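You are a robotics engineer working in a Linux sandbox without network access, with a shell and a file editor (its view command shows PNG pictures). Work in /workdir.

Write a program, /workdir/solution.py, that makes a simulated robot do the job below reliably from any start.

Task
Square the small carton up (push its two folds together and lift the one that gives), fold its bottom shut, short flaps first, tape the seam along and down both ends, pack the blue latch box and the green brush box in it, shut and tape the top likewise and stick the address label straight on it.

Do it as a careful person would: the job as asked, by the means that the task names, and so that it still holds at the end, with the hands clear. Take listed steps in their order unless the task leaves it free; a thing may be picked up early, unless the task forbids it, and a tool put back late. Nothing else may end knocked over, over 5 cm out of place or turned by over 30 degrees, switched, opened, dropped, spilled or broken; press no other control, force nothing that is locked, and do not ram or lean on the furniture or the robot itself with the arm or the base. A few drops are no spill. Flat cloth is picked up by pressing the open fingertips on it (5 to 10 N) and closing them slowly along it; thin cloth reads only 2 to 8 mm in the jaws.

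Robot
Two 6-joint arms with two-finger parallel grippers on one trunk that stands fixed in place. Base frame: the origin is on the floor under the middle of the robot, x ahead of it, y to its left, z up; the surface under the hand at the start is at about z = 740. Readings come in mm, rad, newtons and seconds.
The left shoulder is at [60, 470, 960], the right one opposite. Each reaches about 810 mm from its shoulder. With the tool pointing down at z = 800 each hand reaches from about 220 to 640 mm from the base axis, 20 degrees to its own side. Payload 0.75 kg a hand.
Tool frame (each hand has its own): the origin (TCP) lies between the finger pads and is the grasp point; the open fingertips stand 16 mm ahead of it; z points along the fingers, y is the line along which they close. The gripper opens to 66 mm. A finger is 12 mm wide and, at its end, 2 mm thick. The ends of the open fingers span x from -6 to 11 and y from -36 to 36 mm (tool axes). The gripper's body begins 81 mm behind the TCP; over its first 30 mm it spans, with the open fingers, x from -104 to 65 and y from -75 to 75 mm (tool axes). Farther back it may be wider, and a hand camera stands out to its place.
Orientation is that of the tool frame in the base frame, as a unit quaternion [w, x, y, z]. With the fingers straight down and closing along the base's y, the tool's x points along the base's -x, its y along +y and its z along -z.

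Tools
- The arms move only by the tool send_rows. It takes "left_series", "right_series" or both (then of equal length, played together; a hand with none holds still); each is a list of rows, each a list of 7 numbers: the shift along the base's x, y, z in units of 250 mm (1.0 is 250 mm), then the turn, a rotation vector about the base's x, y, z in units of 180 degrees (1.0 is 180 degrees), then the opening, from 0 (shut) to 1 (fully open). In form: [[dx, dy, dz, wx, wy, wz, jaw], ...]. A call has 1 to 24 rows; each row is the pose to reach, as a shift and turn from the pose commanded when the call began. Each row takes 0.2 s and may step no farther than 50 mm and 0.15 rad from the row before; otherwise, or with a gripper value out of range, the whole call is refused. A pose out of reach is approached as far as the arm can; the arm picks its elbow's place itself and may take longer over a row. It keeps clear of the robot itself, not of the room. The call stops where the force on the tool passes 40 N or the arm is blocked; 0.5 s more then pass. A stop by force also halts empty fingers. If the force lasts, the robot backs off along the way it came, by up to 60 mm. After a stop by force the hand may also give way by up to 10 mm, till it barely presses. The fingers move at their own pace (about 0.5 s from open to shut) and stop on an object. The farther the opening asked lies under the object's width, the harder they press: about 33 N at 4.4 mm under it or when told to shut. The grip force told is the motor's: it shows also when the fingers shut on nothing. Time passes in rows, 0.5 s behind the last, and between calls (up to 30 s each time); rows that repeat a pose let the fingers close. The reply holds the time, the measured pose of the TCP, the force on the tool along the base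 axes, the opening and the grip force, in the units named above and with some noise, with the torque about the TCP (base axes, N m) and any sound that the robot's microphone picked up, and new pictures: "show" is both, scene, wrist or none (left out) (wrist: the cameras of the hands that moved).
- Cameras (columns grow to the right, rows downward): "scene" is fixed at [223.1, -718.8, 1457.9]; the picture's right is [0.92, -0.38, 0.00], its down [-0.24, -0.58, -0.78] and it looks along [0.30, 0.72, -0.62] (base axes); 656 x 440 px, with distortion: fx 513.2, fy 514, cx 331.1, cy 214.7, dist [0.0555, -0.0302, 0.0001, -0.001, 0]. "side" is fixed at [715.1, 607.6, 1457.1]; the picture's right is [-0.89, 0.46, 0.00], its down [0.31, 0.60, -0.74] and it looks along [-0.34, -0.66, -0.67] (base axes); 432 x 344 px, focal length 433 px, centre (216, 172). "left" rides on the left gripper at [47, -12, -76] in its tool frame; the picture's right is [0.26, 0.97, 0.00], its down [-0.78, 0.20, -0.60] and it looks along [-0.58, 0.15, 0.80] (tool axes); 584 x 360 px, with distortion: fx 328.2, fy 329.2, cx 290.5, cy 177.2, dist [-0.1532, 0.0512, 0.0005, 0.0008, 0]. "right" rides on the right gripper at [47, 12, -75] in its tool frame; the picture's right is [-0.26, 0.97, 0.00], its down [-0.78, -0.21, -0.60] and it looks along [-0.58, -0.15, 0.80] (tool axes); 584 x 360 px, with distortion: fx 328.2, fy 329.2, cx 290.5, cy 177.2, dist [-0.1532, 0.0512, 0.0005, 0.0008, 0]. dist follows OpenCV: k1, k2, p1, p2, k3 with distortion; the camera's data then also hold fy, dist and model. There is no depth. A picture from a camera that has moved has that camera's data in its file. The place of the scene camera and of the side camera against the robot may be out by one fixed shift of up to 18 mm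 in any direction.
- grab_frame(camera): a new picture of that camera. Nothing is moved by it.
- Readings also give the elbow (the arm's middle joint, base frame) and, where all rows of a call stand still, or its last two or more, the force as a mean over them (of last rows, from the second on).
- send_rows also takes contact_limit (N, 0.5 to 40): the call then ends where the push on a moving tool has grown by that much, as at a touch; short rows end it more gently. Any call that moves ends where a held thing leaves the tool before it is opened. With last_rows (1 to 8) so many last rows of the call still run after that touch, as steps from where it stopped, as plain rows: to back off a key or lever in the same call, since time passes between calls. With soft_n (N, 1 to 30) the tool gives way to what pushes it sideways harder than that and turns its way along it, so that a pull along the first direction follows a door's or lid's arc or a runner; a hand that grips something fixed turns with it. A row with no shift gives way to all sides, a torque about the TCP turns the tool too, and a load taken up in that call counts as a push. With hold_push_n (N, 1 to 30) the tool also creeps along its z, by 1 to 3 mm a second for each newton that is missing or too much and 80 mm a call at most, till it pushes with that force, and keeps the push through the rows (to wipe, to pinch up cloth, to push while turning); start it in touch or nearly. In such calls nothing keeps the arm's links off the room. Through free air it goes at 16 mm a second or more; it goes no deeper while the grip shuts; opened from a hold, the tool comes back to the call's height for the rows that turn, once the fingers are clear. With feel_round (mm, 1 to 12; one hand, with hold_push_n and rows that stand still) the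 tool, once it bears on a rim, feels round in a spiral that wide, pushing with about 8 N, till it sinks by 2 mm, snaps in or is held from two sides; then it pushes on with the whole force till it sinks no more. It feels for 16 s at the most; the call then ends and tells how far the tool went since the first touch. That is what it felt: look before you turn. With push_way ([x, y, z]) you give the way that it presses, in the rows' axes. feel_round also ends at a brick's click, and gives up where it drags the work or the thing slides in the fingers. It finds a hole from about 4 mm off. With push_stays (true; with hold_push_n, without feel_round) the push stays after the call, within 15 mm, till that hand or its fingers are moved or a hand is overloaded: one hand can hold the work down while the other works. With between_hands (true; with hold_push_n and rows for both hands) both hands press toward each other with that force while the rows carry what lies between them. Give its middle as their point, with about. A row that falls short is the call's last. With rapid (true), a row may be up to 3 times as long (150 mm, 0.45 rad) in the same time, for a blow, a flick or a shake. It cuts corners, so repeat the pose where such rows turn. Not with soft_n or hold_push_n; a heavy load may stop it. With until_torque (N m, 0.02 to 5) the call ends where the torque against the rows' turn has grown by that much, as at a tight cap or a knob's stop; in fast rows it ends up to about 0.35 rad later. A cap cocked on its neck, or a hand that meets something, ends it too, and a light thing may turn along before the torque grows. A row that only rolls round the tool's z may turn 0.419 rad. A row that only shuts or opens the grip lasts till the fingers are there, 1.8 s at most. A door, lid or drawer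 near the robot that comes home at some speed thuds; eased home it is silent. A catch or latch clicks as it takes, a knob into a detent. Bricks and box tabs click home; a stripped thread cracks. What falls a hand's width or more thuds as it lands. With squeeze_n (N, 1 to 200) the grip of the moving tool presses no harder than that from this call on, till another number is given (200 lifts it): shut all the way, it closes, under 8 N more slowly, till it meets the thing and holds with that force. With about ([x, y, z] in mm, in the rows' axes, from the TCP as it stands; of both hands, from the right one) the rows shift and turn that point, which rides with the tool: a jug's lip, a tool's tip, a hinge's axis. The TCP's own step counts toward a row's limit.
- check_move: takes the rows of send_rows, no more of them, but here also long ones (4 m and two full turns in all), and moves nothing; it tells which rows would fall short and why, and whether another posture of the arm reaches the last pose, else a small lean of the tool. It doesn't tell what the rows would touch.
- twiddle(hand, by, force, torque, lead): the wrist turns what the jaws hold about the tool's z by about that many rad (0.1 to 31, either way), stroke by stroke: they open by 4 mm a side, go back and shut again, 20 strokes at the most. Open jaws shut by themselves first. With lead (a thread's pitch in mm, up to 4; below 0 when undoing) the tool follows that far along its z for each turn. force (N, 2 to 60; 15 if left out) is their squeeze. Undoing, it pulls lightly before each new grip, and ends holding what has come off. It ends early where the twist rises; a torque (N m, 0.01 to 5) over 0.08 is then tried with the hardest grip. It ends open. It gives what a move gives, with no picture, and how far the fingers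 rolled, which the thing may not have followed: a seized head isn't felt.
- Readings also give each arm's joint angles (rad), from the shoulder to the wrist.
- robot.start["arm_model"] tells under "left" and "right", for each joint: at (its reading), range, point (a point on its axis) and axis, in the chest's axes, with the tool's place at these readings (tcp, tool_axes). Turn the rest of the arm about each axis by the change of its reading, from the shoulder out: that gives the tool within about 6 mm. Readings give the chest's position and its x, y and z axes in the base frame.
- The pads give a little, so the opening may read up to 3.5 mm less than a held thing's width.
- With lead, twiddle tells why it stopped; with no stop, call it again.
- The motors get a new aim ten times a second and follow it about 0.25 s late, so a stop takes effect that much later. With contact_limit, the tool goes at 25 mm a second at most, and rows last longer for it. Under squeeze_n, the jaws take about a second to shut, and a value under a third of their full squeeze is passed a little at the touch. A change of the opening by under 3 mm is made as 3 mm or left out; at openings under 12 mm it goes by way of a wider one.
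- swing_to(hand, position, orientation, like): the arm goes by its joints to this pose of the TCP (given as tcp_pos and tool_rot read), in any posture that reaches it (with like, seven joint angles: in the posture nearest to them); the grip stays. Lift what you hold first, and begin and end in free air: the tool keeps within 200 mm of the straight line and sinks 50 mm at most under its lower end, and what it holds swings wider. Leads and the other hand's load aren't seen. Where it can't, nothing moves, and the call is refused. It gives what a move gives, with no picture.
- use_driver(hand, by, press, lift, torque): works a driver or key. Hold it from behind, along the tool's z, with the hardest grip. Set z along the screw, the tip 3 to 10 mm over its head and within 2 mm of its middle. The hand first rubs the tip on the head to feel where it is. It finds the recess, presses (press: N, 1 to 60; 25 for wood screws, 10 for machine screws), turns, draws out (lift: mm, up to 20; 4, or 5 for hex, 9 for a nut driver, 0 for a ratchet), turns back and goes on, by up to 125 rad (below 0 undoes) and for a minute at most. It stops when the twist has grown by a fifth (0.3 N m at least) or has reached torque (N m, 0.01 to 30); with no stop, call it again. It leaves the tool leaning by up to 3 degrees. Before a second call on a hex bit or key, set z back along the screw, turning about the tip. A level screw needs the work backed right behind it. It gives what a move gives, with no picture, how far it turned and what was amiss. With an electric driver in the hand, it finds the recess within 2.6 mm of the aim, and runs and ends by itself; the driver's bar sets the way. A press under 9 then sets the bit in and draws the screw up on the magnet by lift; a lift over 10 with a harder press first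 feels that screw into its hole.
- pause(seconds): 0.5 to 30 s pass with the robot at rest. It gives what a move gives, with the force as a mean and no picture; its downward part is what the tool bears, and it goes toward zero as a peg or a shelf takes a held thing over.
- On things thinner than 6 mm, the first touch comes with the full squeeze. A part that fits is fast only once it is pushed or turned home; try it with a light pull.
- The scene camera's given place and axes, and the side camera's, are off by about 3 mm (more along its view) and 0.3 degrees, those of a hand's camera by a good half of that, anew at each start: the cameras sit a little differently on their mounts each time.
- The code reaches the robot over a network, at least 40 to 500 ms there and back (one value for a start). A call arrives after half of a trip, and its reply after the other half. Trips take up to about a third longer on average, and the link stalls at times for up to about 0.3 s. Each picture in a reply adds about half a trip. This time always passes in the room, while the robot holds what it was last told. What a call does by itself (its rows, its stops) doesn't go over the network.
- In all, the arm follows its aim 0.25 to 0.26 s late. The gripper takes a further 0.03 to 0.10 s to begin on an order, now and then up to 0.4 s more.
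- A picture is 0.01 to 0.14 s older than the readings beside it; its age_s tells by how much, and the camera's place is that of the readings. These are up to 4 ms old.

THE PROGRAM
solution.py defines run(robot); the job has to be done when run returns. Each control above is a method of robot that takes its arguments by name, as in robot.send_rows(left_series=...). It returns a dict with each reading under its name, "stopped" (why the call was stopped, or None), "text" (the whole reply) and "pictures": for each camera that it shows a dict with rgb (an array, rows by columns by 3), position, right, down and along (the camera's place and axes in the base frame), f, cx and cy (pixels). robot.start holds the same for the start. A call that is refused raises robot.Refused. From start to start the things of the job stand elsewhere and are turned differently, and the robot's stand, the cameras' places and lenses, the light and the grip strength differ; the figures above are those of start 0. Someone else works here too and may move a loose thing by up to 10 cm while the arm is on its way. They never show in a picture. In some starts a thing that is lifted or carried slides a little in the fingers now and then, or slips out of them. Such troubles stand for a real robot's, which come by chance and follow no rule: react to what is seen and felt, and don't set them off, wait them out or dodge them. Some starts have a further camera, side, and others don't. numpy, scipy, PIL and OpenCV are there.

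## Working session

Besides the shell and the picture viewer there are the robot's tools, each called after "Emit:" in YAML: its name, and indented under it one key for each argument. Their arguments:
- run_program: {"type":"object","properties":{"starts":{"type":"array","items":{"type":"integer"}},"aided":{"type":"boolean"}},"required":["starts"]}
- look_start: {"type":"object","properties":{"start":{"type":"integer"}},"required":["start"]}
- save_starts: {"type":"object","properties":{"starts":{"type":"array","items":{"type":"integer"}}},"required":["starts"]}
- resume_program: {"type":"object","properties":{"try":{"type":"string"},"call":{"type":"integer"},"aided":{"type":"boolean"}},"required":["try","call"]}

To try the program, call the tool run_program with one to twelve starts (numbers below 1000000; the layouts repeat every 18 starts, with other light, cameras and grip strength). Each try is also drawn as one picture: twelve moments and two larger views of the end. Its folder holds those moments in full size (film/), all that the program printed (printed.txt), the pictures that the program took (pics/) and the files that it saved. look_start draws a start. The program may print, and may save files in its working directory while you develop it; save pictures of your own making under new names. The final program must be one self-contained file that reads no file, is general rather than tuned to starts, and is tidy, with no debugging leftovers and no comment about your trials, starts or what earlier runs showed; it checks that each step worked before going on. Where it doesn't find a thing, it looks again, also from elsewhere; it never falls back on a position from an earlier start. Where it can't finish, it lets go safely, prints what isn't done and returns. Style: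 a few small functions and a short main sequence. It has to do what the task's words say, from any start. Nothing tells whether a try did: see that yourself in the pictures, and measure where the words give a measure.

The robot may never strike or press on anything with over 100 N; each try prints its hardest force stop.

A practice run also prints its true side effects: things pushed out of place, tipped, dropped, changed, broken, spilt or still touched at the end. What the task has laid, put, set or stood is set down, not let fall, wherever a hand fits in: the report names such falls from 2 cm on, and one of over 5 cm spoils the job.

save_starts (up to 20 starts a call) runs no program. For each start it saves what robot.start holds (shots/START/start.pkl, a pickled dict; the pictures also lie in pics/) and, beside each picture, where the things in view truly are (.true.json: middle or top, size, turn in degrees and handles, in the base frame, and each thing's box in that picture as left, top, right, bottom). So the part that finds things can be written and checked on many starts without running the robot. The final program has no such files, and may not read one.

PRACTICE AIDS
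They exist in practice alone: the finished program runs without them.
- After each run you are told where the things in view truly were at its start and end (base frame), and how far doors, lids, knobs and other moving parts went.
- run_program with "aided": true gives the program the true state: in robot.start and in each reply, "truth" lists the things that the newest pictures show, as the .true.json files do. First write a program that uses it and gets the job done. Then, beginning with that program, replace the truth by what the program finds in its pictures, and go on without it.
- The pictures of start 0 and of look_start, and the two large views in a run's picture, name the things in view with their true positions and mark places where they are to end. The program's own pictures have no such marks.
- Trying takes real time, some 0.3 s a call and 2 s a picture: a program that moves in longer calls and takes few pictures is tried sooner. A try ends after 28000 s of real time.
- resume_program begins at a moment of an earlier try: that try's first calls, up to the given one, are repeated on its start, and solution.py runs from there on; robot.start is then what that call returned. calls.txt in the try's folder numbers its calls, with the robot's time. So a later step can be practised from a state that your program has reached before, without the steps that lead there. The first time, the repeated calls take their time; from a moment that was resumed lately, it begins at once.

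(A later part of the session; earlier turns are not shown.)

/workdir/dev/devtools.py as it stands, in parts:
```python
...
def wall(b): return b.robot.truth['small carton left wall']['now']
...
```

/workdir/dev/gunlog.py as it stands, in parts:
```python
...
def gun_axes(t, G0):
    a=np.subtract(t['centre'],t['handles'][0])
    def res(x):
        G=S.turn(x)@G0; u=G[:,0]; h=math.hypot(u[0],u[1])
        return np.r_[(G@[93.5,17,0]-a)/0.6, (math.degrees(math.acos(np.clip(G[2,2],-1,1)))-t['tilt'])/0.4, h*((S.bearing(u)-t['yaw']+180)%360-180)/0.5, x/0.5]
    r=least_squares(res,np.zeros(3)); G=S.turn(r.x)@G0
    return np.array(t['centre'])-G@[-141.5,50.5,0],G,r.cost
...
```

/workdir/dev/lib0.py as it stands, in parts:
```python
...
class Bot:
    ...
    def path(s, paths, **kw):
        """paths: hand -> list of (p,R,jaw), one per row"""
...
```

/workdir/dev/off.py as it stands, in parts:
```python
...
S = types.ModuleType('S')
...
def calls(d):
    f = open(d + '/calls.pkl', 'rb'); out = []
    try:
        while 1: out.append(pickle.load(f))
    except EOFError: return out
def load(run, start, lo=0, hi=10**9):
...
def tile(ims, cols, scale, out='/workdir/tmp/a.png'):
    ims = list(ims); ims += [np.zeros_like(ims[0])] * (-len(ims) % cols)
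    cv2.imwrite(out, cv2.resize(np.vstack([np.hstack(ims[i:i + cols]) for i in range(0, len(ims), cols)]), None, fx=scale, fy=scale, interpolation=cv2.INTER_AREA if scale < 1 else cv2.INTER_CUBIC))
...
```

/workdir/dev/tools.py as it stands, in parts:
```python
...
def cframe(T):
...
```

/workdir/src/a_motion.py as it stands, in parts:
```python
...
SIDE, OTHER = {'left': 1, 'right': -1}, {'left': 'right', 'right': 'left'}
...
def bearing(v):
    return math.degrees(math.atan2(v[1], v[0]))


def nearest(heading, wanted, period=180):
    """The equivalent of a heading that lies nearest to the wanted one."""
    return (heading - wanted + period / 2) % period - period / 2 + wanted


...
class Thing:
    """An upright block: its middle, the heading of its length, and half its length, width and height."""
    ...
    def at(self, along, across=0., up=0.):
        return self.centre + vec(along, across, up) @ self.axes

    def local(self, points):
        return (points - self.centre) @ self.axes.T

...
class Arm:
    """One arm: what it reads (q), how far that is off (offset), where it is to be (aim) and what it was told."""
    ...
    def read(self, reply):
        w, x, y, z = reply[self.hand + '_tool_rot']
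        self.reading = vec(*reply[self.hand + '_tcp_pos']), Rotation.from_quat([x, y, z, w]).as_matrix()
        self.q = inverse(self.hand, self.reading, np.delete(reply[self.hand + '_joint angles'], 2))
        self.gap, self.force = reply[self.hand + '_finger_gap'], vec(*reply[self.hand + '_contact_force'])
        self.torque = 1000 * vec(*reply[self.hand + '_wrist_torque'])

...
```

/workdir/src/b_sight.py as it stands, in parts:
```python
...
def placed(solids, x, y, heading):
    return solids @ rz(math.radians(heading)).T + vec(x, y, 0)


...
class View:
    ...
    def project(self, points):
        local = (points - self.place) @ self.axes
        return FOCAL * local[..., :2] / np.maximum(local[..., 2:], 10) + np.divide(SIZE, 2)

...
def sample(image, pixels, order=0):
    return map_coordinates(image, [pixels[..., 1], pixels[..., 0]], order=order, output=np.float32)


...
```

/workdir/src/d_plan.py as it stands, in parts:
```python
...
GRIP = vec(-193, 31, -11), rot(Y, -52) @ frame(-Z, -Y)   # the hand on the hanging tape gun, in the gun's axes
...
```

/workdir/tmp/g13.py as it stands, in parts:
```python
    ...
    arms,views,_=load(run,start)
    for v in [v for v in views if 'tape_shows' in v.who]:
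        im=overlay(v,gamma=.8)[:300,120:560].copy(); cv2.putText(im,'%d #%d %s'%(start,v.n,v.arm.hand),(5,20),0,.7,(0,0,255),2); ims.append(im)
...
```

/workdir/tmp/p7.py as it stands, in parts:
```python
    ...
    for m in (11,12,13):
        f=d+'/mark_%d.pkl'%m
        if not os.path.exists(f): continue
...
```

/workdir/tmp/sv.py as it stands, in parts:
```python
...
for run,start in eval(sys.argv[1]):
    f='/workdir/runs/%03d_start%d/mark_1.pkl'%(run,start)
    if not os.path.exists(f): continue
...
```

View /workdir/tmp/a.png

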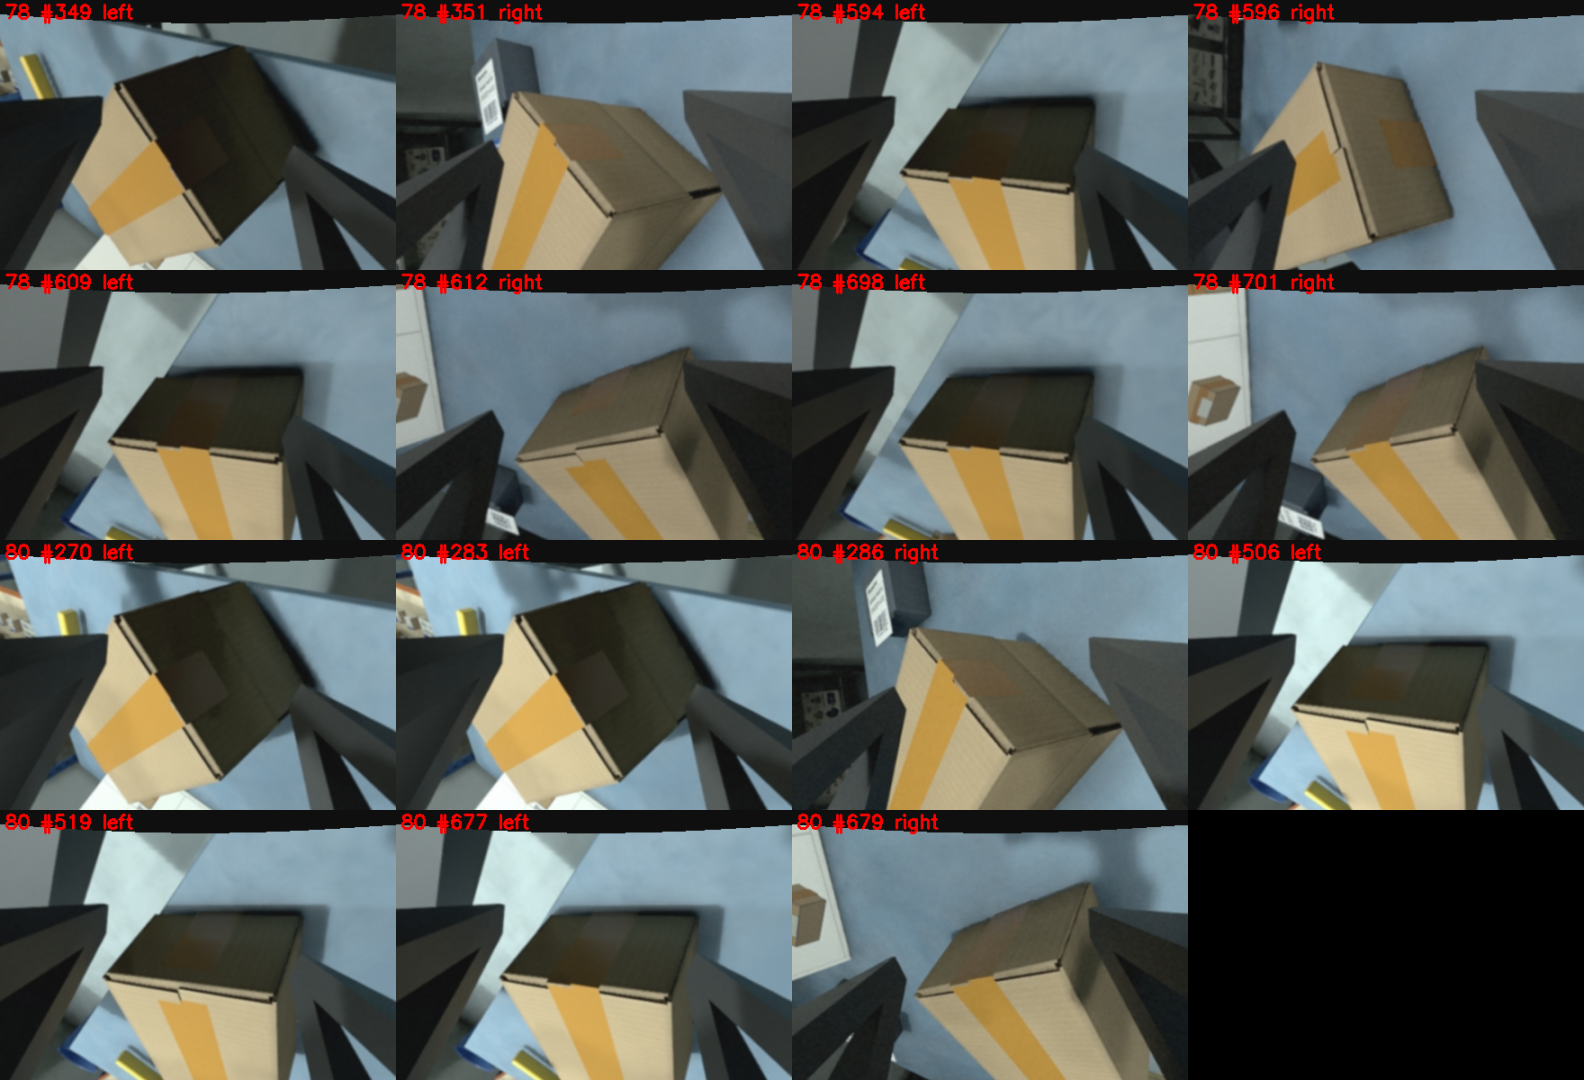

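```bash
cd /workdir; python3 dev/gl.py 56 78 545 580 | cut -c1-170; echo; python3 dev/gl.py 56 78 635 668 | cut -c1-170;  echo; python3 dev/gl.py 56 80 458 492 | cut -c1-170; echo; python3 dev/gl.py 56 80 572 582 | cut -c1-170; echo; python3 dev/gl.py 56 80 652 662 | cut -c1-170
```

```text
#549 start_75 (-152 0 -55) p109 err[0 7 0] rot[ 0 -2  0] tcp[-193   30  -11] g22 
#550 start_77 (-126 -4 -60) p108 err[ 8 10  6] rot[-2 -3  5] tcp[-195   30  -11] g23 
#552 start_80 (-127 0 -13) p108 err[14  5  9] rot[ 1 -2  7] tcp[-195   30  -10] g23 rip
#553 start_85 (-102 -1 13) p104 err[5 7 5] rot[ 0 -2  1] tcp[-196   30  -10] g22 
#554 start_85 (-88 0 13) p99 err[5 7 5] rot[ 1 -2  1] tcp[-196   30  -10] g22 
#555 start_86 (-83 -2 8) p98 err[7 7 6] rot[-1 -2  0] tcp[-197   30  -10] g22 snap, rip
#556 start_87 (-48 0 9) p100 err[4 4 4] rot[ 3 -2  0] tcp[-196   29   -8] g22 rip
#563 draw_t92 (23 -5 9) p91 err[4 8 4] rot[-2 -3 -1] tcp[-197   30   -9] g22 rip, rip
#564 draw_t93 (57 -8 10) p45 err[16 12 -5] rot[ 2 -5  6] tcp[-199   32   -6] g23 rip
#565 draw_t94 (88 -5 8) p30 err[14  8 -6] rot[ 2 -4  5] tcp[-200   33   -5] g23 
#566 draw_t97 (95 -4 10) p29 err[15  7 -8] rot[ 2 -4  5] tcp[-199   33   -6] g23 
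#567 draw_t97 (100 -3 9) p30 err[15  6 -7] rot[ 2 -4  5] tcp[-200   33   -5] g22 
#568 draw_t97 (105 -4 10) p29 err[12  8 -3] rot[ 2 -4  5] tcp[-200   33   -6] g22 rip
#569 draw_t97 (110 -4 9) p30 err[11  8 -3] rot[ 2 -4  4] tcp[-200   33   -6] g22 
#570 draw_t97 (128 -3 -8) p35 err[9 4 1] rot[ 1 -3  0] tcp[-201   31   -6] g22 
#571 draw_t97 (131 -2 -13) p35 err[8 4 1] rot[ 0 -3  0] tcp[-200   31   -6] g22 
#572 draw_t97 (132 -4 -19) p35 err[9 5 2] rot[ 0 -3  0] tcp[-201   32   -6] g22 
#573 draw_t97 (134 -3 -24) p35 err[8 5 2] rot[ 0 -3  0] tcp[-200   31   -6] g22 
#574 cut_ta06 (124 -1 -37) p34 err[4 4 8] rot[ 1 -3 -6] tcp[-201   31   -6] g23 rip
#575 cut_ta07 (126 -2 -61) p35 err[ 1  4 11] rot[ 3 -3 -7] tcp[-202   31   -6] g24 rip, snap, rip
#576 cut_ta10 (127 -4 -58) p38 err[-4  6 15] rot[ 4 -4 -8] tcp[-201   31   -6] g24 
#577 cut_ta12 (127 -5 -54) p50 err[-8  7 13] rot[ 4 -4 -7] tcp[-201   30   -6] g24 snap
#578 cut_ta14 (173 -5 -59) p53 err[-14   7  18] rot[ 4 -4 -7] tcp[-202   30   -6] g24 

#637 start_75 (-149 -6 -58) p109 err[-1 10  5] rot[ 0 -3  0] tcp[-199   30  -11] g22 
#638 start_76 (-149 -3 -57) p109 err[-1  8  6] rot[ 0 -2  1] tcp[-199   30  -11] g22 
#639 start_77 (-125 -7 -63) p107 err[ 8  9 12] rot[-1 -3  7] tcp[-200   31  -11] g23 rip
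#641 start_80 (-126 -5 -15) p108 err[ 9  6 11] rot[ 2 -2  7] tcp[-200   30  -11] g23 snap, rip, rip
#642 start_85 (-98 -5 11) p105 err[ 3  6 10] rot[ 2 -2  1] tcp[-201   30  -10] g22 
#643 start_85 (-82 -8 12) p100 err[0 8 9] rot[-1 -2  0] tcp[-202   30  -11] g22 
#644 start_86 (-79 -8 9) p98 err[ 4  9 10] rot[-1 -3  0] tcp[-202   30  -10] g22 rip
#645 start_87 (-43 -6 9) p101 err[ 2  6 10] rot[ 3 -3 -1] tcp[-202   30   -9] g22 rip
#652 draw_t92 (27 -7 9) p91 err[-1  4  8] rot[ 5 -3 -1] tcp[-202   29   -8] g22 rip, rip
#653 draw_t93 (60 -17 9) p45 err[20 13 -2] rot[ 1 -5  6] tcp[-203   32   -7] g23 rip
#654 draw_t94 (89 -14 10) p28 err[19  8 -7] rot[ 2 -4  6] tcp[-203   33   -6] g23 
#655 draw_t97 (97 -15 10) p29 err[18  9 -5] rot[ 2 -5  5] tcp[-204   34   -6] g23 
#656 draw_t97 (101 -13 9) p29 err[14  9  0] rot[ 2 -4  5] tcp[-204   33   -6] g23 
#657 draw_t97 (114 -17 5) p31 err[14 13 -1] rot[ 2 -5  3] tcp[-203   32   -5] g22 
#658 draw_t97 (128 -19 -10) p35 err[11 12  3] rot[ 0 -5  0] tcp[-204   31   -6] g22 
#659 draw_t97 (130 -20 -15) p35 err[10 13  4] rot[ 0 -5  0] tcp[-204   32   -6] g22 
#660 draw_t97 (131 -19 -20) p35 err[11 12  3] rot[ 0 -5  0] tcp[-204   31   -6] g22 
#661 draw_t97 (134 -19 -26) p35 err[11 12  4] rot[ 0 -5  0] tcp[-204   32   -6] g22 
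#662 cut_ta06 (123 -16 -39) p34 err[ 5  9 12] rot[ 1 -4 -6] tcp[-205   30   -6] g23 
#663 cut_ta07 (125 -19 -65) p36 err[-1 12 17] rot[ 6 -6 -8] tcp[-204   31   -7] g24 snap
#664 cut_ta10 (127 -20 -64) p40 err[-7 14 22] rot[10 -7 -9] tcp[-204   31   -6] g25 
#665 cut_ta12 (129 -21 -61) p52 err[-10  14  18] rot[10 -8 -9] tcp[-204   30   -7] g25 
#666 cut_ta12 (132 -20 -56) p59 err[-14  14  18] rot[10 -7 -9] tcp[-205   30   -7] g25 
#667 cut_ta12 (136 -18 -51) p66 err[-16  14  15] rot[ 9 -7 -9] tcp[-203   30   -7] g25 
#668 cut_ta12 (143 -19 -48) p74 err[-17  15  13] rot[ 9 -7 -9] tcp[-204   30   -7] g25 

#458 start_77 (-124 -3 -58) p108 err[0 2 9] rot[ 0 -2  6] tcp[-201   36   -6] g23 rip
#460 start_80 (-126 -1 -12) p107 err[ 5  1 13] rot[ 0 -2  7] tcp[-201   36   -5] g23 
#461 start_83 (-151 -4 -11) p108 err[ 0  3 10] rot[-1 -2  2] tcp[-201   35   -6] g22 
#462 start_75 (-151 -7 -59) p108 err[ 0  4 11] rot[-1 -2  2] tcp[-202   35   -6] g22 
#463 start_76 (-154 -3 -58) p108 err[-2  2 10] rot[ 0 -2  2] tcp[-202   35   -6] g22 
#464 start_77 (-124 -5 -59) p108 err[ 0  5 11] rot[-1 -3  6] tcp[-202   36   -6] g23 
#466 start_80 (-125 -4 -12) p108 err[ 0  3 12] rot[-1 -2  6] tcp[-203   36   -6] g23 snap, rip
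#467 start_85 (-102 -2 10) p103 err[ 2  3 13] rot[ 1 -2  2] tcp[-204   35   -6] g22 
#468 start_85 (-83 -2 14) p99 err[-4  3 10] rot[ 0 -2  1] tcp[-203   35   -7] g22 
#469 start_86 (-79 -4 9) p98 err[ 0  4 11] rot[ 0 -2  0] tcp[-203   34   -7] g22 rip
#470 start_87 (-46 -3 9) p99 err[-2  4 10] rot[ 0 -2  0] tcp[-203   34   -7] g22 rip
#477 draw_t92 (24 -3 9) p90 err[ 0  4 10] rot[ 0 -2  0] tcp[-203   34   -8] g22 rip, rip
#478 draw_t93 (67 -5 9) p47 err[15  5 -1] rot[ 2 -2  5] tcp[-200   33   -8] g23 rip, rip
#479 draw_t94 (94 -4 9) p30 err[14  5 -4] rot[ 2 -2  4] tcp[-201   32   -8] g23 rip
#480 draw_t97 (103 -2 8) p31 err[11  3 -2] rot[ 2 -2  3] tcp[-201   32   -8] g22 
#481 draw_t97 (107 -1 10) p30 err[13  3 -3] rot[ 2 -2  4] tcp[-201   32   -8] g22 
#482 draw_t97 (127 -3 -10) p36 err[6 3 6] rot[ 1 -2 -1] tcp[-201   32   -8] g22 
#483 draw_t97 (127 -3 -12) p35 err[8 4 3] rot[ 0 -2  0] tcp[-202   31   -8] g22 
#484 draw_t97 (131 -1 -19) p36 err[5 3 6] rot[ 0 -2 -1] tcp[-201   31   -8] g22 
#485 draw_t97 (132 -3 -24) p36 err[5 4 6] rot[ 0 -2 -1] tcp[-201   32   -8] g22 
#486 cut_ta06 (125 -4 -37) p35 err[3 4 9] rot[ 2 -3 -7] tcp[-202   31   -8] g24 snap, rip
#487 cut_ta07 (125 -6 -59) p35 err[-1  6 14] rot[ 3 -3 -8] tcp[-202   31   -8] g24 rip, snap, rip
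#488 cut_ta10 (126 -5 -56) p38 err[-3  6 15] rot[ 4 -3 -8] tcp[-202   30   -8] g24 
#489 cut_ta12 (127 -5 -55) p50 err[-10   6  18] rot[ 5 -4 -8] tcp[-203   31   -8] g24 snap
#490 cut_ta14 (174 -4 -56) p53 err[-16   6  20] rot[ 4 -3 -8] tcp[-202   31   -8] g24 

#572 draw_t97 (126 -4 -7) p36 err[4 2 3] rot[ 0 -2 -1] tcp[-198   32   -7] g22 rip
#573 draw_t97 (126 -3 -13) p36 err[5 1 1] rot[ 1 -1 -1] tcp[-197   31   -7] g22 
#574 draw_t97 (126 -2 -16) p35 err[7 1 0] rot[ 0 -2  0] tcp[-198   31   -7] g22 
#575 draw_t97 (129 -3 -21) p36 err[4 1 2] rot[ 0 -1 -1] tcp[-197   31   -7] g22 
#576 cut_ta06 (125 -2 -39) p36 err[-3  2 12] rot[ 5 -3 -8] tcp[-199   31   -7] g24 rip
#577 cut_ta07 (125 -4 -62) p36 err[-4  3 12] rot[ 5 -3 -8] tcp[-199   31   -7] g24 rip, snap, rip
#578 cut_ta10 (126 -5 -55) p38 err[-9  3 15] rot[ 5 -3 -8] tcp[-198   31   -7] g24 
#579 cut_ta12 (127 -6 -52) p50 err[-11   4  14] rot[ 5 -3 -8] tcp[-199   32   -7] g24 snap
#580 cut_ta14 (173 -6 -54) p53 err[-18   5  16] rot[ 4 -3 -8] tcp[-198   31   -8] g24 

#652 draw_t97 (125 -3 -4) p36 err[6 4 1] rot[ 0 -2  0] tcp[-198   31   -8] g22 rip
#653 draw_t97 (127 -3 -8) p36 err[5 6 1] rot[ 0 -2  0] tcp[-198   32   -9] g22 
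#654 draw_t97 (129 -2 -13) p36 err[6 5 1] rot[ 1 -2  0] tcp[-198   31   -8] g22 
#655 draw_t97 (130 -4 -19) p36 err[4 5 2] rot[ 0 -2  0] tcp[-198   32   -9] g22 
#656 draw_t97 (133 -3 -25) p36 err[3 5 3] rot[ 0 -2 -1] tcp[-198   32   -8] g22 
#657 cut_ta06 (125 -4 -38) p35 err[-1  6  9] rot[ 2 -3 -7] tcp[-199   30   -9] g24 rip
#658 cut_ta07 (125 -4 -59) p35 err[-4  6 13] rot[ 2 -3 -7] tcp[-199   31   -9] g24 rip, snap, rip
#659 cut_ta10 (125 -4 -55) p38 err[-6  6 15] rot[ 2 -3 -8] tcp[-199   30   -8] g24 snap, rip, snap, r
#660 cut_ta12 (126 -5 -52) p50 err[-9  7 13] rot[ 2 -3 -7] tcp[-199   31   -9] g24 snap
#661 cut_ta14 (173 -2 -54) p53 err[-17   6  16] rot[ 3 -3 -8] tcp[-199   31   -9] g24 
```

```bash
cd /workdir; cat dev/gl.py; for s in 72 73 74 75 76 77 79 81; do echo "== $s"; grep "heard.*snap\|mark \(6\|13\) " runs/056_start$s/log.txt | tr '\n' ' '; echo; done
```

```text
# gl.py run start lo hi : true roller against the program's estimate
import sys; sys.path.insert(0,'/workdir/dev')
from gunlog import *
run,start,lo,hi=map(int,sys.argv[1:5]); d='/workdir/runs/%03d_start%d'%(run,start); C=calls(d); T={}
arm=S.Arm('right',pickle.load(open('/workdir/shots/%d/start.pkl'%(start%18),'rb')))
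for n,k,r,x in C:
    T.update({t['name']:t for t in r.get('truth',[])})
    if not x or not lo<=x['n']<=hi or n!='send_rows' or 'right_series' not in k or 'yellow tape gun' not in T: continue
    t=T['yellow tape gun']; arm.read(r); arm.offset=x['cal']['right'][0]; p,R=arm.pose; G0=R@S.GRIP[1].T; o,G,_=gun_axes(t,G0)
    if arm.gap>30: continue
    c,Rc=S.cframe(T); cart=S.Thing(c,S.nearest(S.bearing(Rc[:,0]),135)); l=cart.local(o)-(0,0,S.TOP); u=cart.axes@G[:,0]
    axle=R@S.GRIP[1][2]; m=cart.local(p+S.turn(S.GUN_FLEX*(arm.torque@axle)*axle)@R@(-S.GRIP[0]@S.GRIP[1]))-(0,0,S.TOP)
    who=[w for w in x['who'] if w[0] not in('play','move','g','f','roll','run','send','shift','travel','trim','grip')][-1]
    print('#%d %s (%d %d %d) p%d err%s rot%s tcp%s g%.0f %s'%(x['n'],who[0][:6]+str(who[1])[-2:],*l,math.degrees(math.atan2(-u[2],-u[0])),(m-l).round().astype(int),np.degrees(S.rotvec(G0.T@G)).round().astype(int),(G.T@(p-o)).round().astype(int),arm.gap,r['text'].partition('heard')[2].partition('\n')[0][2:20]))
== 72
== mark 6 call 293 tape the bottom   #356 heard: snap == mark 13 call 522 tape the top 
== 73
== mark 6 call 238 tape the bottom   #293 heard: snap == mark 13 call 459 tape the top   #499 heard: snap, rip, rip   #521 heard: rip, snap, rip   #523 heard: snap 
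== 74
== mark 6 call 233 tape the bottom   #287 heard: snap == mark 13 call 477 tape the top   #506 heard: rip, snap, rip   #508 heard: snap, rip, rip   #529 heard: rip, snap, rip   #530 heard: snap, rip   #531 heard: snap 
== 75
== mark 6 call 210 tape the bottom   #279 heard: snap == mark 13 call 445 tape the top   #478 heard: snap, rip, rip   #502 heard: snap 
== 76
== mark 6 call 227 tape the bottom   #283 heard: snap == mark 13 call 451 tape the top   #488 heard: rip, snap, rip   #490 heard: snap, rip, rip   #511 heard: rip, snap 
== 77
== mark 6 call 202 tape the bottom   #260 heard: snap == mark 13 call 431 tape the top   #469 heard: rip, snap, rip   #471 heard: snap, rip, rip   #492 heard: snap 
== 79
== mark 6 call 220 tape the bottom   #278 heard: snap == mark 13 call 436 tape the top   #497 heard: snap 
== 81
== mark 6 call 220 tape the bottom   #284 heard: snap   #375 heard: snap == mark 13 call 566 tape the top   #616 heard: snap, rip   #638 heard: rip, snap, rip   #639 heard: snap, rip   #640 heard: snap 
```

```bash
cd /workdir; python3 - <<'E'
import pickle
m=pickle.load(open('/workdir/runs/056_start73/mark_7.pkl','rb')); print(m.keys()); print({k:type(v) for k,v in m.items()}); print(m['found']['carton'] if 'found' in m else '')
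E
sed -n '/^def state/,/^def [a-z]/p' dev/tools.py | head -40; grep -n "def dump\|def mark\|def save\|def pack_\|def restore" dev/tools.py
```

```text
dict_keys(['n', 'step', 'truth', 'arms', 'things', 'found', 'fallen', 'other', 'places'])
{'n': <class 'int'>, 'step': <class 'int'>, 'truth': <class 'dict'>, 'arms': <class 'dict'>, 'things': <class 'dict'>, 'found': <class 'dict'>, 'fallen': <class 'dict'>, 'other': <class 'dict'>, 'places': <class 'dict'>}
{'centre': array([ 368.94759707, -107.87456616,  866.3       ]), 'heading': np.float64(137.15277450949586), 'half': array([118.98868434,  78.29820104,  94.25431513]), 'kind': 'INVERTED', 'angles': array([85.79598856, 87.72055153, 89.31218434, 84.24090485, 86.88603403])}
def state(r):
    T = {t['name']: t for t in r.get('truth', [])}
    if not T or DRY: return ''
    f = lambda n: ('%d' % round(T['small carton ' + n]['now'])) if 'small carton ' + n in T else '?'
    w = f('left wall') if f('left wall') != '?' else f('right wall')
    s = 'w%s' % w + ''.join(' %s[%s]' % (e[0], ' '.join(f('%s %s flap' % (k, e)) for k in ('left', 'right', 'front', 'back'))) for e in ('bottom', 'top'))
    try:
        if w != '?' and abs(int(w) - 90) > 20: t = T['small carton']; return s + ' C(%d %d %d) h%d' % (*t['centre'], t['yaw'])
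        c, R = cframe(T); return s + ' c(%.0f %.0f %.0f) h%.0f z%s' % (*c, math.degrees(math.atan2(R[1, 0], R[0, 0])) % 180, ('%+d' % round(R[2, 2]) if abs(R[2, 2]) > .9995 else R[2].round(2).tolist()))
    except Exception: return s
def iv(v): return '(' + ' '.join('%d' % round(x) for x in v) + ')'
62:def pack_thing(t): return dict(centre=t.centre, heading=t.heading, half=t.half, kind=t.kind and [n for n in KINDS if globals()[n] is t.kind][0], angles=t.angles)
65:def mark(b, name, step):
```

```bash
cd /workdir; cat > tmp/wall.py <<'E'
# wall.py run starts : rectified end walls and top, as the checking pictures show them
import sys; sys.path.insert(0,'/workdir/dev')
from off import *
import os
run=int(sys.argv[1]); rows=[]
for start in map(int,sys.argv[2].split(',')):
    arms,views,_=load(run,start); d='/workdir/runs/%03d_start%d/'%(run,start); row=[]
    for m in (7,14):
        if not os.path.exists(d+'mark_%d.pkl'%m): row+=[np.zeros((230,100,3),np.uint8)]*2; continue
        M=pickle.load(open(d+'mark_%d.pkl'%m,'rb')); c=M['found']['carton']; c=S.Thing(c['centre'],c['heading'])
        for h in S.HANDS:
            v=[v for v in views if 'tape_shows' in v.who and v.arm.hand==h and v.n<=M['n']][-1]; s=S.SIDE[h]
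            P=np.array([[c.at(s*min(113.5,113.5+t),a,S.TOP-max(t,0)) for a in range(-50,50)] for t in range(-120,110)])
            px=v.project(P); im=np.stack([S.sample(v.rgb[...,k],px,1) for k in (2,1,0)],-1)
            for sl in (slice(0,120),slice(120,230)): im[sl]=(im[sl]/np.median(im[sl],axis=(0,1)))**2*140
            im=np.uint8(np.clip(im,0,255)); im[120::25,:8]=(0,0,255); im[:,-1]=0; cv2.putText(im,'%d%s%s'%(start,'bt'[m>7],h[0]),(1,12),0,.45,(255,0,0),1); row.append(im)
    rows+=row
tile(rows,12,1.35)
E
python3 tmp/wall.py 56 73,74,75,76,77,78,79,80,81
```

```text
(no output)
```

View /workdir/tmp/a.png

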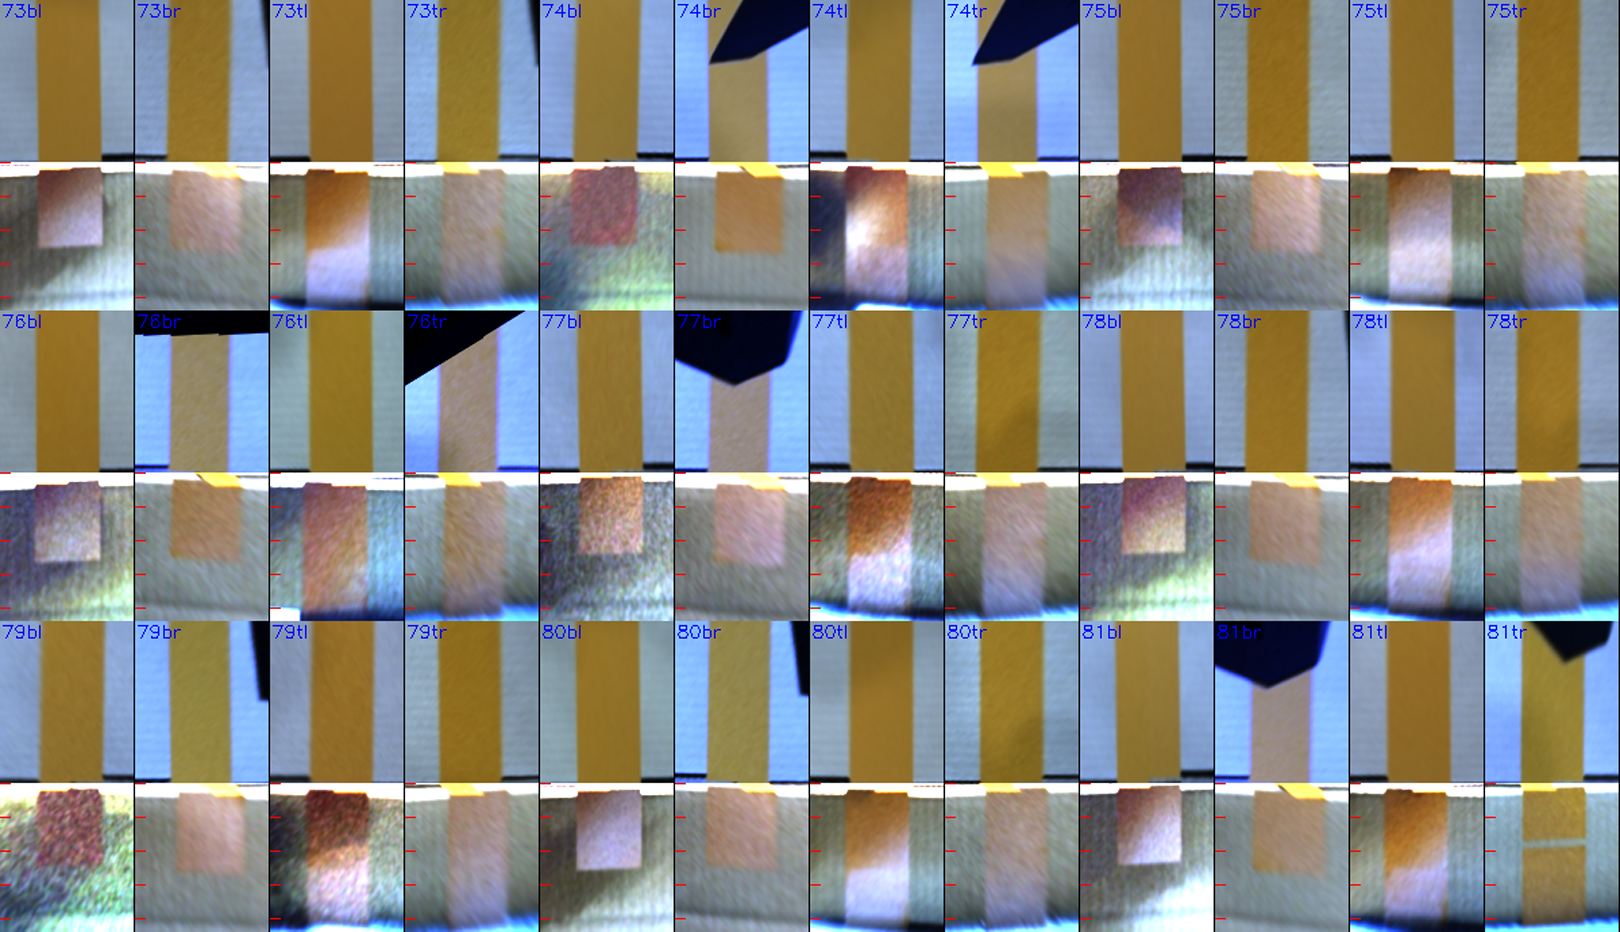

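```bash
cd /workdir; cat > tmp/leaf.py <<'E'
import sys; sys.path.insert(0,'/workdir/dev')
from off import *
best=[]
for start in (73,76,79):
    arms,views,_=load(56,start); M=pickle.load(open('/workdir/runs/056_start%d/mark_7.pkl'%start,'rb')); c=M['found']['leaflet']; c=S.Thing(c['centre'],c['heading'])
    u,w=np.meshgrid(np.arange(-215,215,.4),np.arange(1.02,0,-1/700))
    P=S.placed(np.stack([u,-96+135*w,740+265*w],-1),*c.place)
    for v in views:
        px=v.project(P[::20,::20]); f=S.sample(np.uint8(v.free),px).mean(); a=cv2.contourArea(np.float32([px[0,0],px[0,-1],px[-1,-1],px[-1,0]]))
        if f>0.7 and a<2e5:
            px=v.project(P); best.append((f**3*a,np.uint8(np.stack([S.sample(v.rgb[...,k],px,1) for k in (2,1,0)],-1)-8)))
best.sort(key=lambda x:-x[0]); tile([b[1] for b in best[:2]],1,0.9)
E
python3 tmp/leaf.py
```

```text
(no output)
```

View /workdir/tmp/a.png

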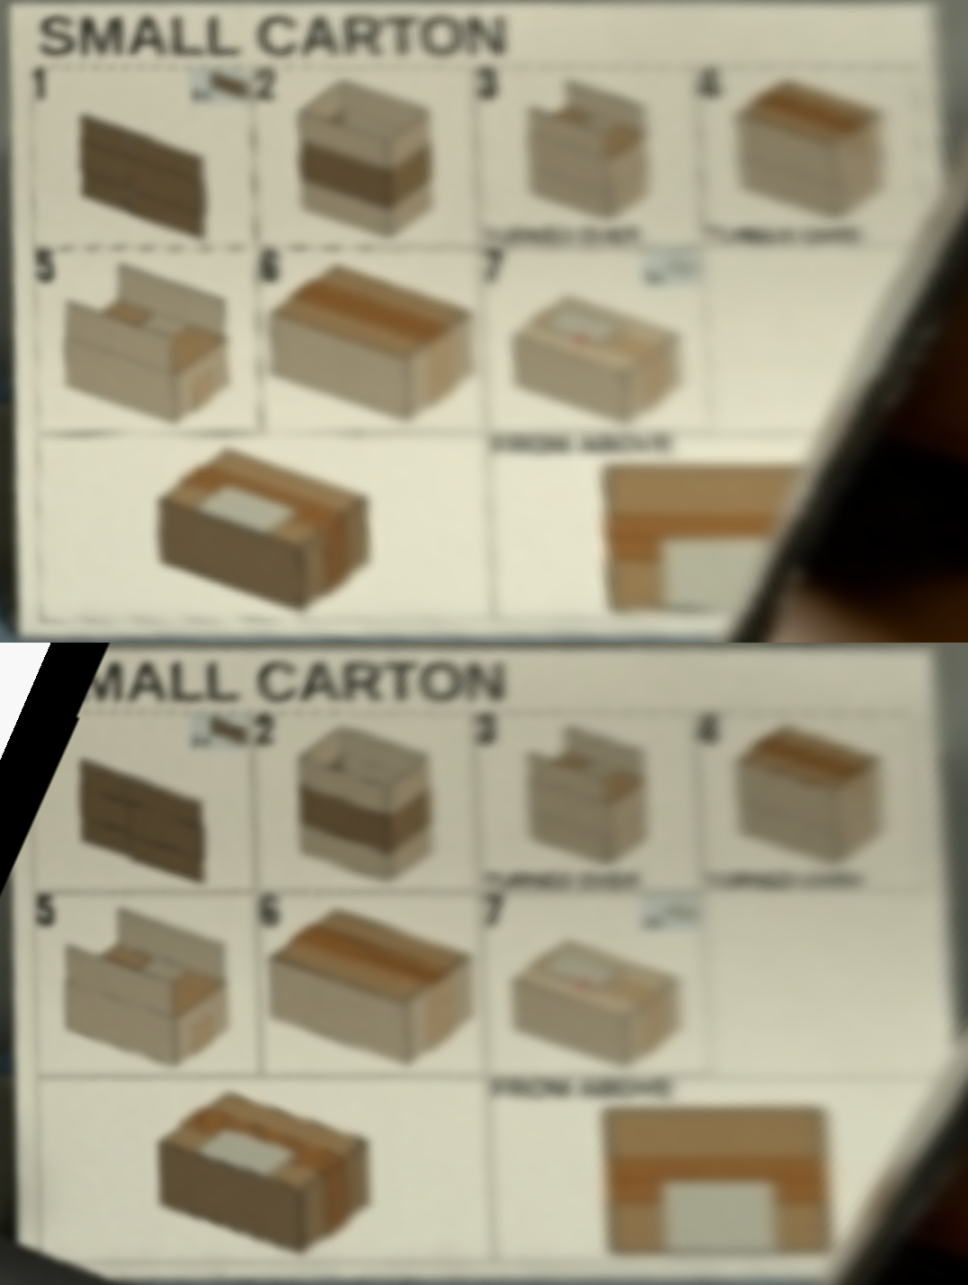

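```bash
cd /workdir; cat > tmp/g14.py <<'E'
import sys; sys.path.insert(0,'/workdir/dev')
from gunlog import *
for d in sorted(glob.glob('/workdir/runs/%s_start*'%sys.argv[1])):
    C=calls(d); arm=S.Arm('right',pickle.load(open('/workdir/shots/0/start.pkl','rb'))); T={}; prev=None
    for n,k,r,x in C:
        T.update({t['name']:t for t in r.get('truth',[])})
        if not x or n not in('send_rows','pause'): continue
        who=[w[0] for w in x['who']]
        if 'start_tape' not in who: prev=None; continue
        t=T['yellow tape gun']; arm.read(r); arm.offset=x['cal']['right'][0]; p,R=arm.pose; G0=R@S.GRIP[1].T; o,G,_=gun_axes(t,G0)
        c,Rc=S.cframe(T); cart=S.Thing(c,S.nearest(S.bearing(Rc[:,0]),135)); l=cart.local(o)-(0,0,S.TOP)
        wl=[v for k_,v in T.items() if k_ in('small carton left wall','small carton right wall')]
        top=c[2]<820; sk=(wl[0]['now']-90)*(1 if top else -1)
        w=cart.axes@G[:,2]; w0=cart.axes@G0[:,2]
        s='(%4.0f %3.0f %3.0f) yaw %4.1f hand %4.1f tilt %4.1f'%(*l,math.degrees(math.asin(w[0])),math.degrees(math.asin(w0[0])),math.degrees(math.asin(w[2])))
        if n=='pause': prev=s+' F%3.0f'%(cart.axes@arm.force)[0]
        elif prev: print(d[-2:],'top' if top else 'bot',x['n'],'skew %4.1f'%sk,prev,'->',s,r['text'].partition('heard')[2].partition('\n')[0][2:20]); prev=None
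E
python3 tmp/g14.py 056 2>/dev/null
```

```text
72 bot 335 skew  2.5 (-125   7 -54) yaw  2.3 hand  3.0 tilt -1.1 F -4 -> (-125   7  -5) yaw  2.0 hand  3.4 tilt -1.0 rip
73 bot 269 skew  2.0 (-124   2 -60) yaw -0.4 hand  0.3 tilt  1.1 F -5 -> (-126   4 -14) yaw  1.9 hand  0.3 tilt  2.0 rip, rip
73 top 499 skew -2.3 (-125   3 -61) yaw -0.5 hand -2.5 tilt  1.9 F -2 -> (-125   4 -14) yaw -0.5 hand -2.5 tilt  1.9 snap, rip, rip
74 bot 263 skew  2.1 (-125  -4 -57) yaw  0.8 hand  3.6 tilt -0.8 F -6 -> (-125  -3  -9) yaw  2.9 hand  3.6 tilt  0.1 rip, rip
74 top 508 skew -2.3 (-126  -1 -60) yaw -0.7 hand -0.9 tilt -0.0 F -6 -> (-126  -3 -13) yaw -1.8 hand -0.8 tilt  0.1 snap, rip, rip
75 bot 254 skew  1.6 (-127   2 -59) yaw -0.1 hand  1.2 tilt  0.9 F -7 -> (-126   1 -11) yaw -0.4 hand  1.0 tilt  1.1 rip, rip
75 top 478 skew -1.8 (-125  -5 -58) yaw -0.3 hand -0.6 tilt  2.0 F -7 -> (-126  -5 -13) yaw -0.1 hand -0.7 tilt  2.0 snap, rip, rip
76 bot 261 skew  2.4 (-125   2 -59) yaw  1.4 hand  1.3 tilt  0.1 F -8 -> (-125   0 -11) yaw  1.3 hand  0.8 tilt  0.2 rip, rip
76 top 490 skew -2.5 (-125  -1 -56) yaw -3.1 hand -1.9 tilt  0.1 F -4 -> (-126   2 -10) yaw  0.2 hand -1.8 tilt  0.9 snap, rip, rip
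77 bot 236 skew  1.7 (-125  -4 -61) yaw  1.1 hand  0.9 tilt  1.2 F -5 -> (-125   0 -13) yaw  2.4 hand  0.8 tilt  0.9 rip, rip
77 top 471 skew -1.9 (-126  -0 -59) yaw -1.8 hand -1.7 tilt  1.0 F -7 -> (-126  -0 -10) yaw -1.8 hand -2.1 tilt  1.2 snap, rip, rip
78 bot 290 skew  1.9 (-125  -0 -58) yaw -0.1 hand  2.7 tilt -0.8 F -5 -> (-126   3 -11) yaw  2.9 hand  2.7 tilt  0.1 
78 bot 296 skew  1.9 (-127  -1 -60) yaw  2.2 hand  5.7 tilt -1.1 F -6 -> (-126  -2 -13) yaw  2.9 hand  5.9 tilt -0.7 
78 bot 302 skew  1.9 (-126   0 -62) yaw -0.9 hand -0.3 tilt  0.0 F -4 -> (-126  -1 -15) yaw -1.1 hand  0.0 tilt  0.2 
78 bot 308 skew  1.9 (-125  -7 -66) yaw  0.1 hand  6.7 tilt -1.0 F -7 -> (-125  -9 -18) yaw  1.1 hand  7.0 tilt  0.0 rip, rip
78 top 552 skew -2.1 (-127  -3 -60) yaw -2.3 hand  0.1 tilt  0.2 F -6 -> (-127  -0 -13) yaw  0.1 hand  0.0 tilt  0.9 rip
78 top 641 skew -2.0 (-126  -6 -63) yaw -2.9 hand -1.9 tilt -0.1 F -4 -> (-126  -6 -15) yaw -0.8 hand -1.7 tilt  0.9 snap, rip, rip
79 bot 254 skew  1.7 (-124  -5 -57) yaw  1.3 hand  3.0 tilt  0.0 F -7 -> (-127  -3  -9) yaw  2.2 hand  2.4 tilt -0.0 rip
79 top 475 skew -1.9 (-126  -1 -54) yaw -0.7 hand -0.3 tilt -0.2 F -6 -> (-126  -1  -6) yaw -0.8 hand -0.6 tilt -0.1 rip, rip
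80 bot 231 skew  1.7 (-125  -1 -55) yaw  0.6 hand  2.6 tilt  1.2 F -5 -> (-125   1  -6) yaw  0.8 hand  2.5 tilt  1.0 rip
80 top 460 skew -1.9 (-125  -4 -59) yaw -1.0 hand -0.1 tilt  2.1 F -3 -> (-126  -2 -12) yaw -0.7 hand  0.0 tilt  2.0 
80 top 466 skew -1.9 (-126  -5 -60) yaw  1.2 hand  2.7 tilt  1.9 F -4 -> (-125  -4 -12) yaw  1.1 hand  2.7 tilt  1.9 snap, rip
80 top 557 skew -1.9 (-126  -5 -61) yaw -1.5 hand -0.2 tilt  1.9 F -5 -> (-127  -5 -13) yaw -1.5 hand -0.6 tilt  2.1 snap, rip, rip
80 top 637 skew -1.9 (-126  -3 -57) yaw -0.4 hand  0.1 tilt  2.0 F -4 -> (-126  -4  -9) yaw -1.4 hand  0.0 tilt  1.9 snap, rip
81 bot 255 skew  2.1 (-125  -3 -62) yaw  0.8 hand  2.1 tilt  1.2 F -6 -> (-125  -3 -13) yaw  0.8 hand  2.1 tilt  1.2 
81 bot 262 skew  2.1 (-126  -1 -62) yaw  5.0 hand  4.9 tilt  0.8 F -5 -> (-127  -3 -15) yaw  4.0 hand  4.9 tilt  1.0 
81 bot 268 skew  2.1 (-126  -3 -64) yaw -2.3 hand -1.1 tilt  1.2 F -6 -> (-127  -2 -19) yaw -2.1 hand -1.0 tilt  1.0 
81 bot 275 skew  2.1 (-125  -7 -64) yaw  0.6 hand  5.8 tilt  0.1 F -9 -> (-126 -13 -16) yaw -3.4 hand  5.8 tilt  0.0 
81 bot 352 skew  2.6 (-126  -1 -60) yaw  1.3 hand  1.5 tilt  0.1 F -5 -> (-126  -1 -12) yaw  1.3 hand  1.5 tilt  0.1 rip, rip
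81 top 609 skew -2.5 (-126  -3 -57) yaw -0.9 hand -2.6 tilt  0.9 F -2 -> (-124  -2 -10) yaw  0.0 hand -2.3 tilt  0.9 
81 top 616 skew -2.5 (-126  -1 -64) yaw  0.9 hand  0.3 tilt  0.1 F -3 -> (-126  -4 -15) yaw -0.1 hand  0.2 tilt  0.0 snap, rip
```

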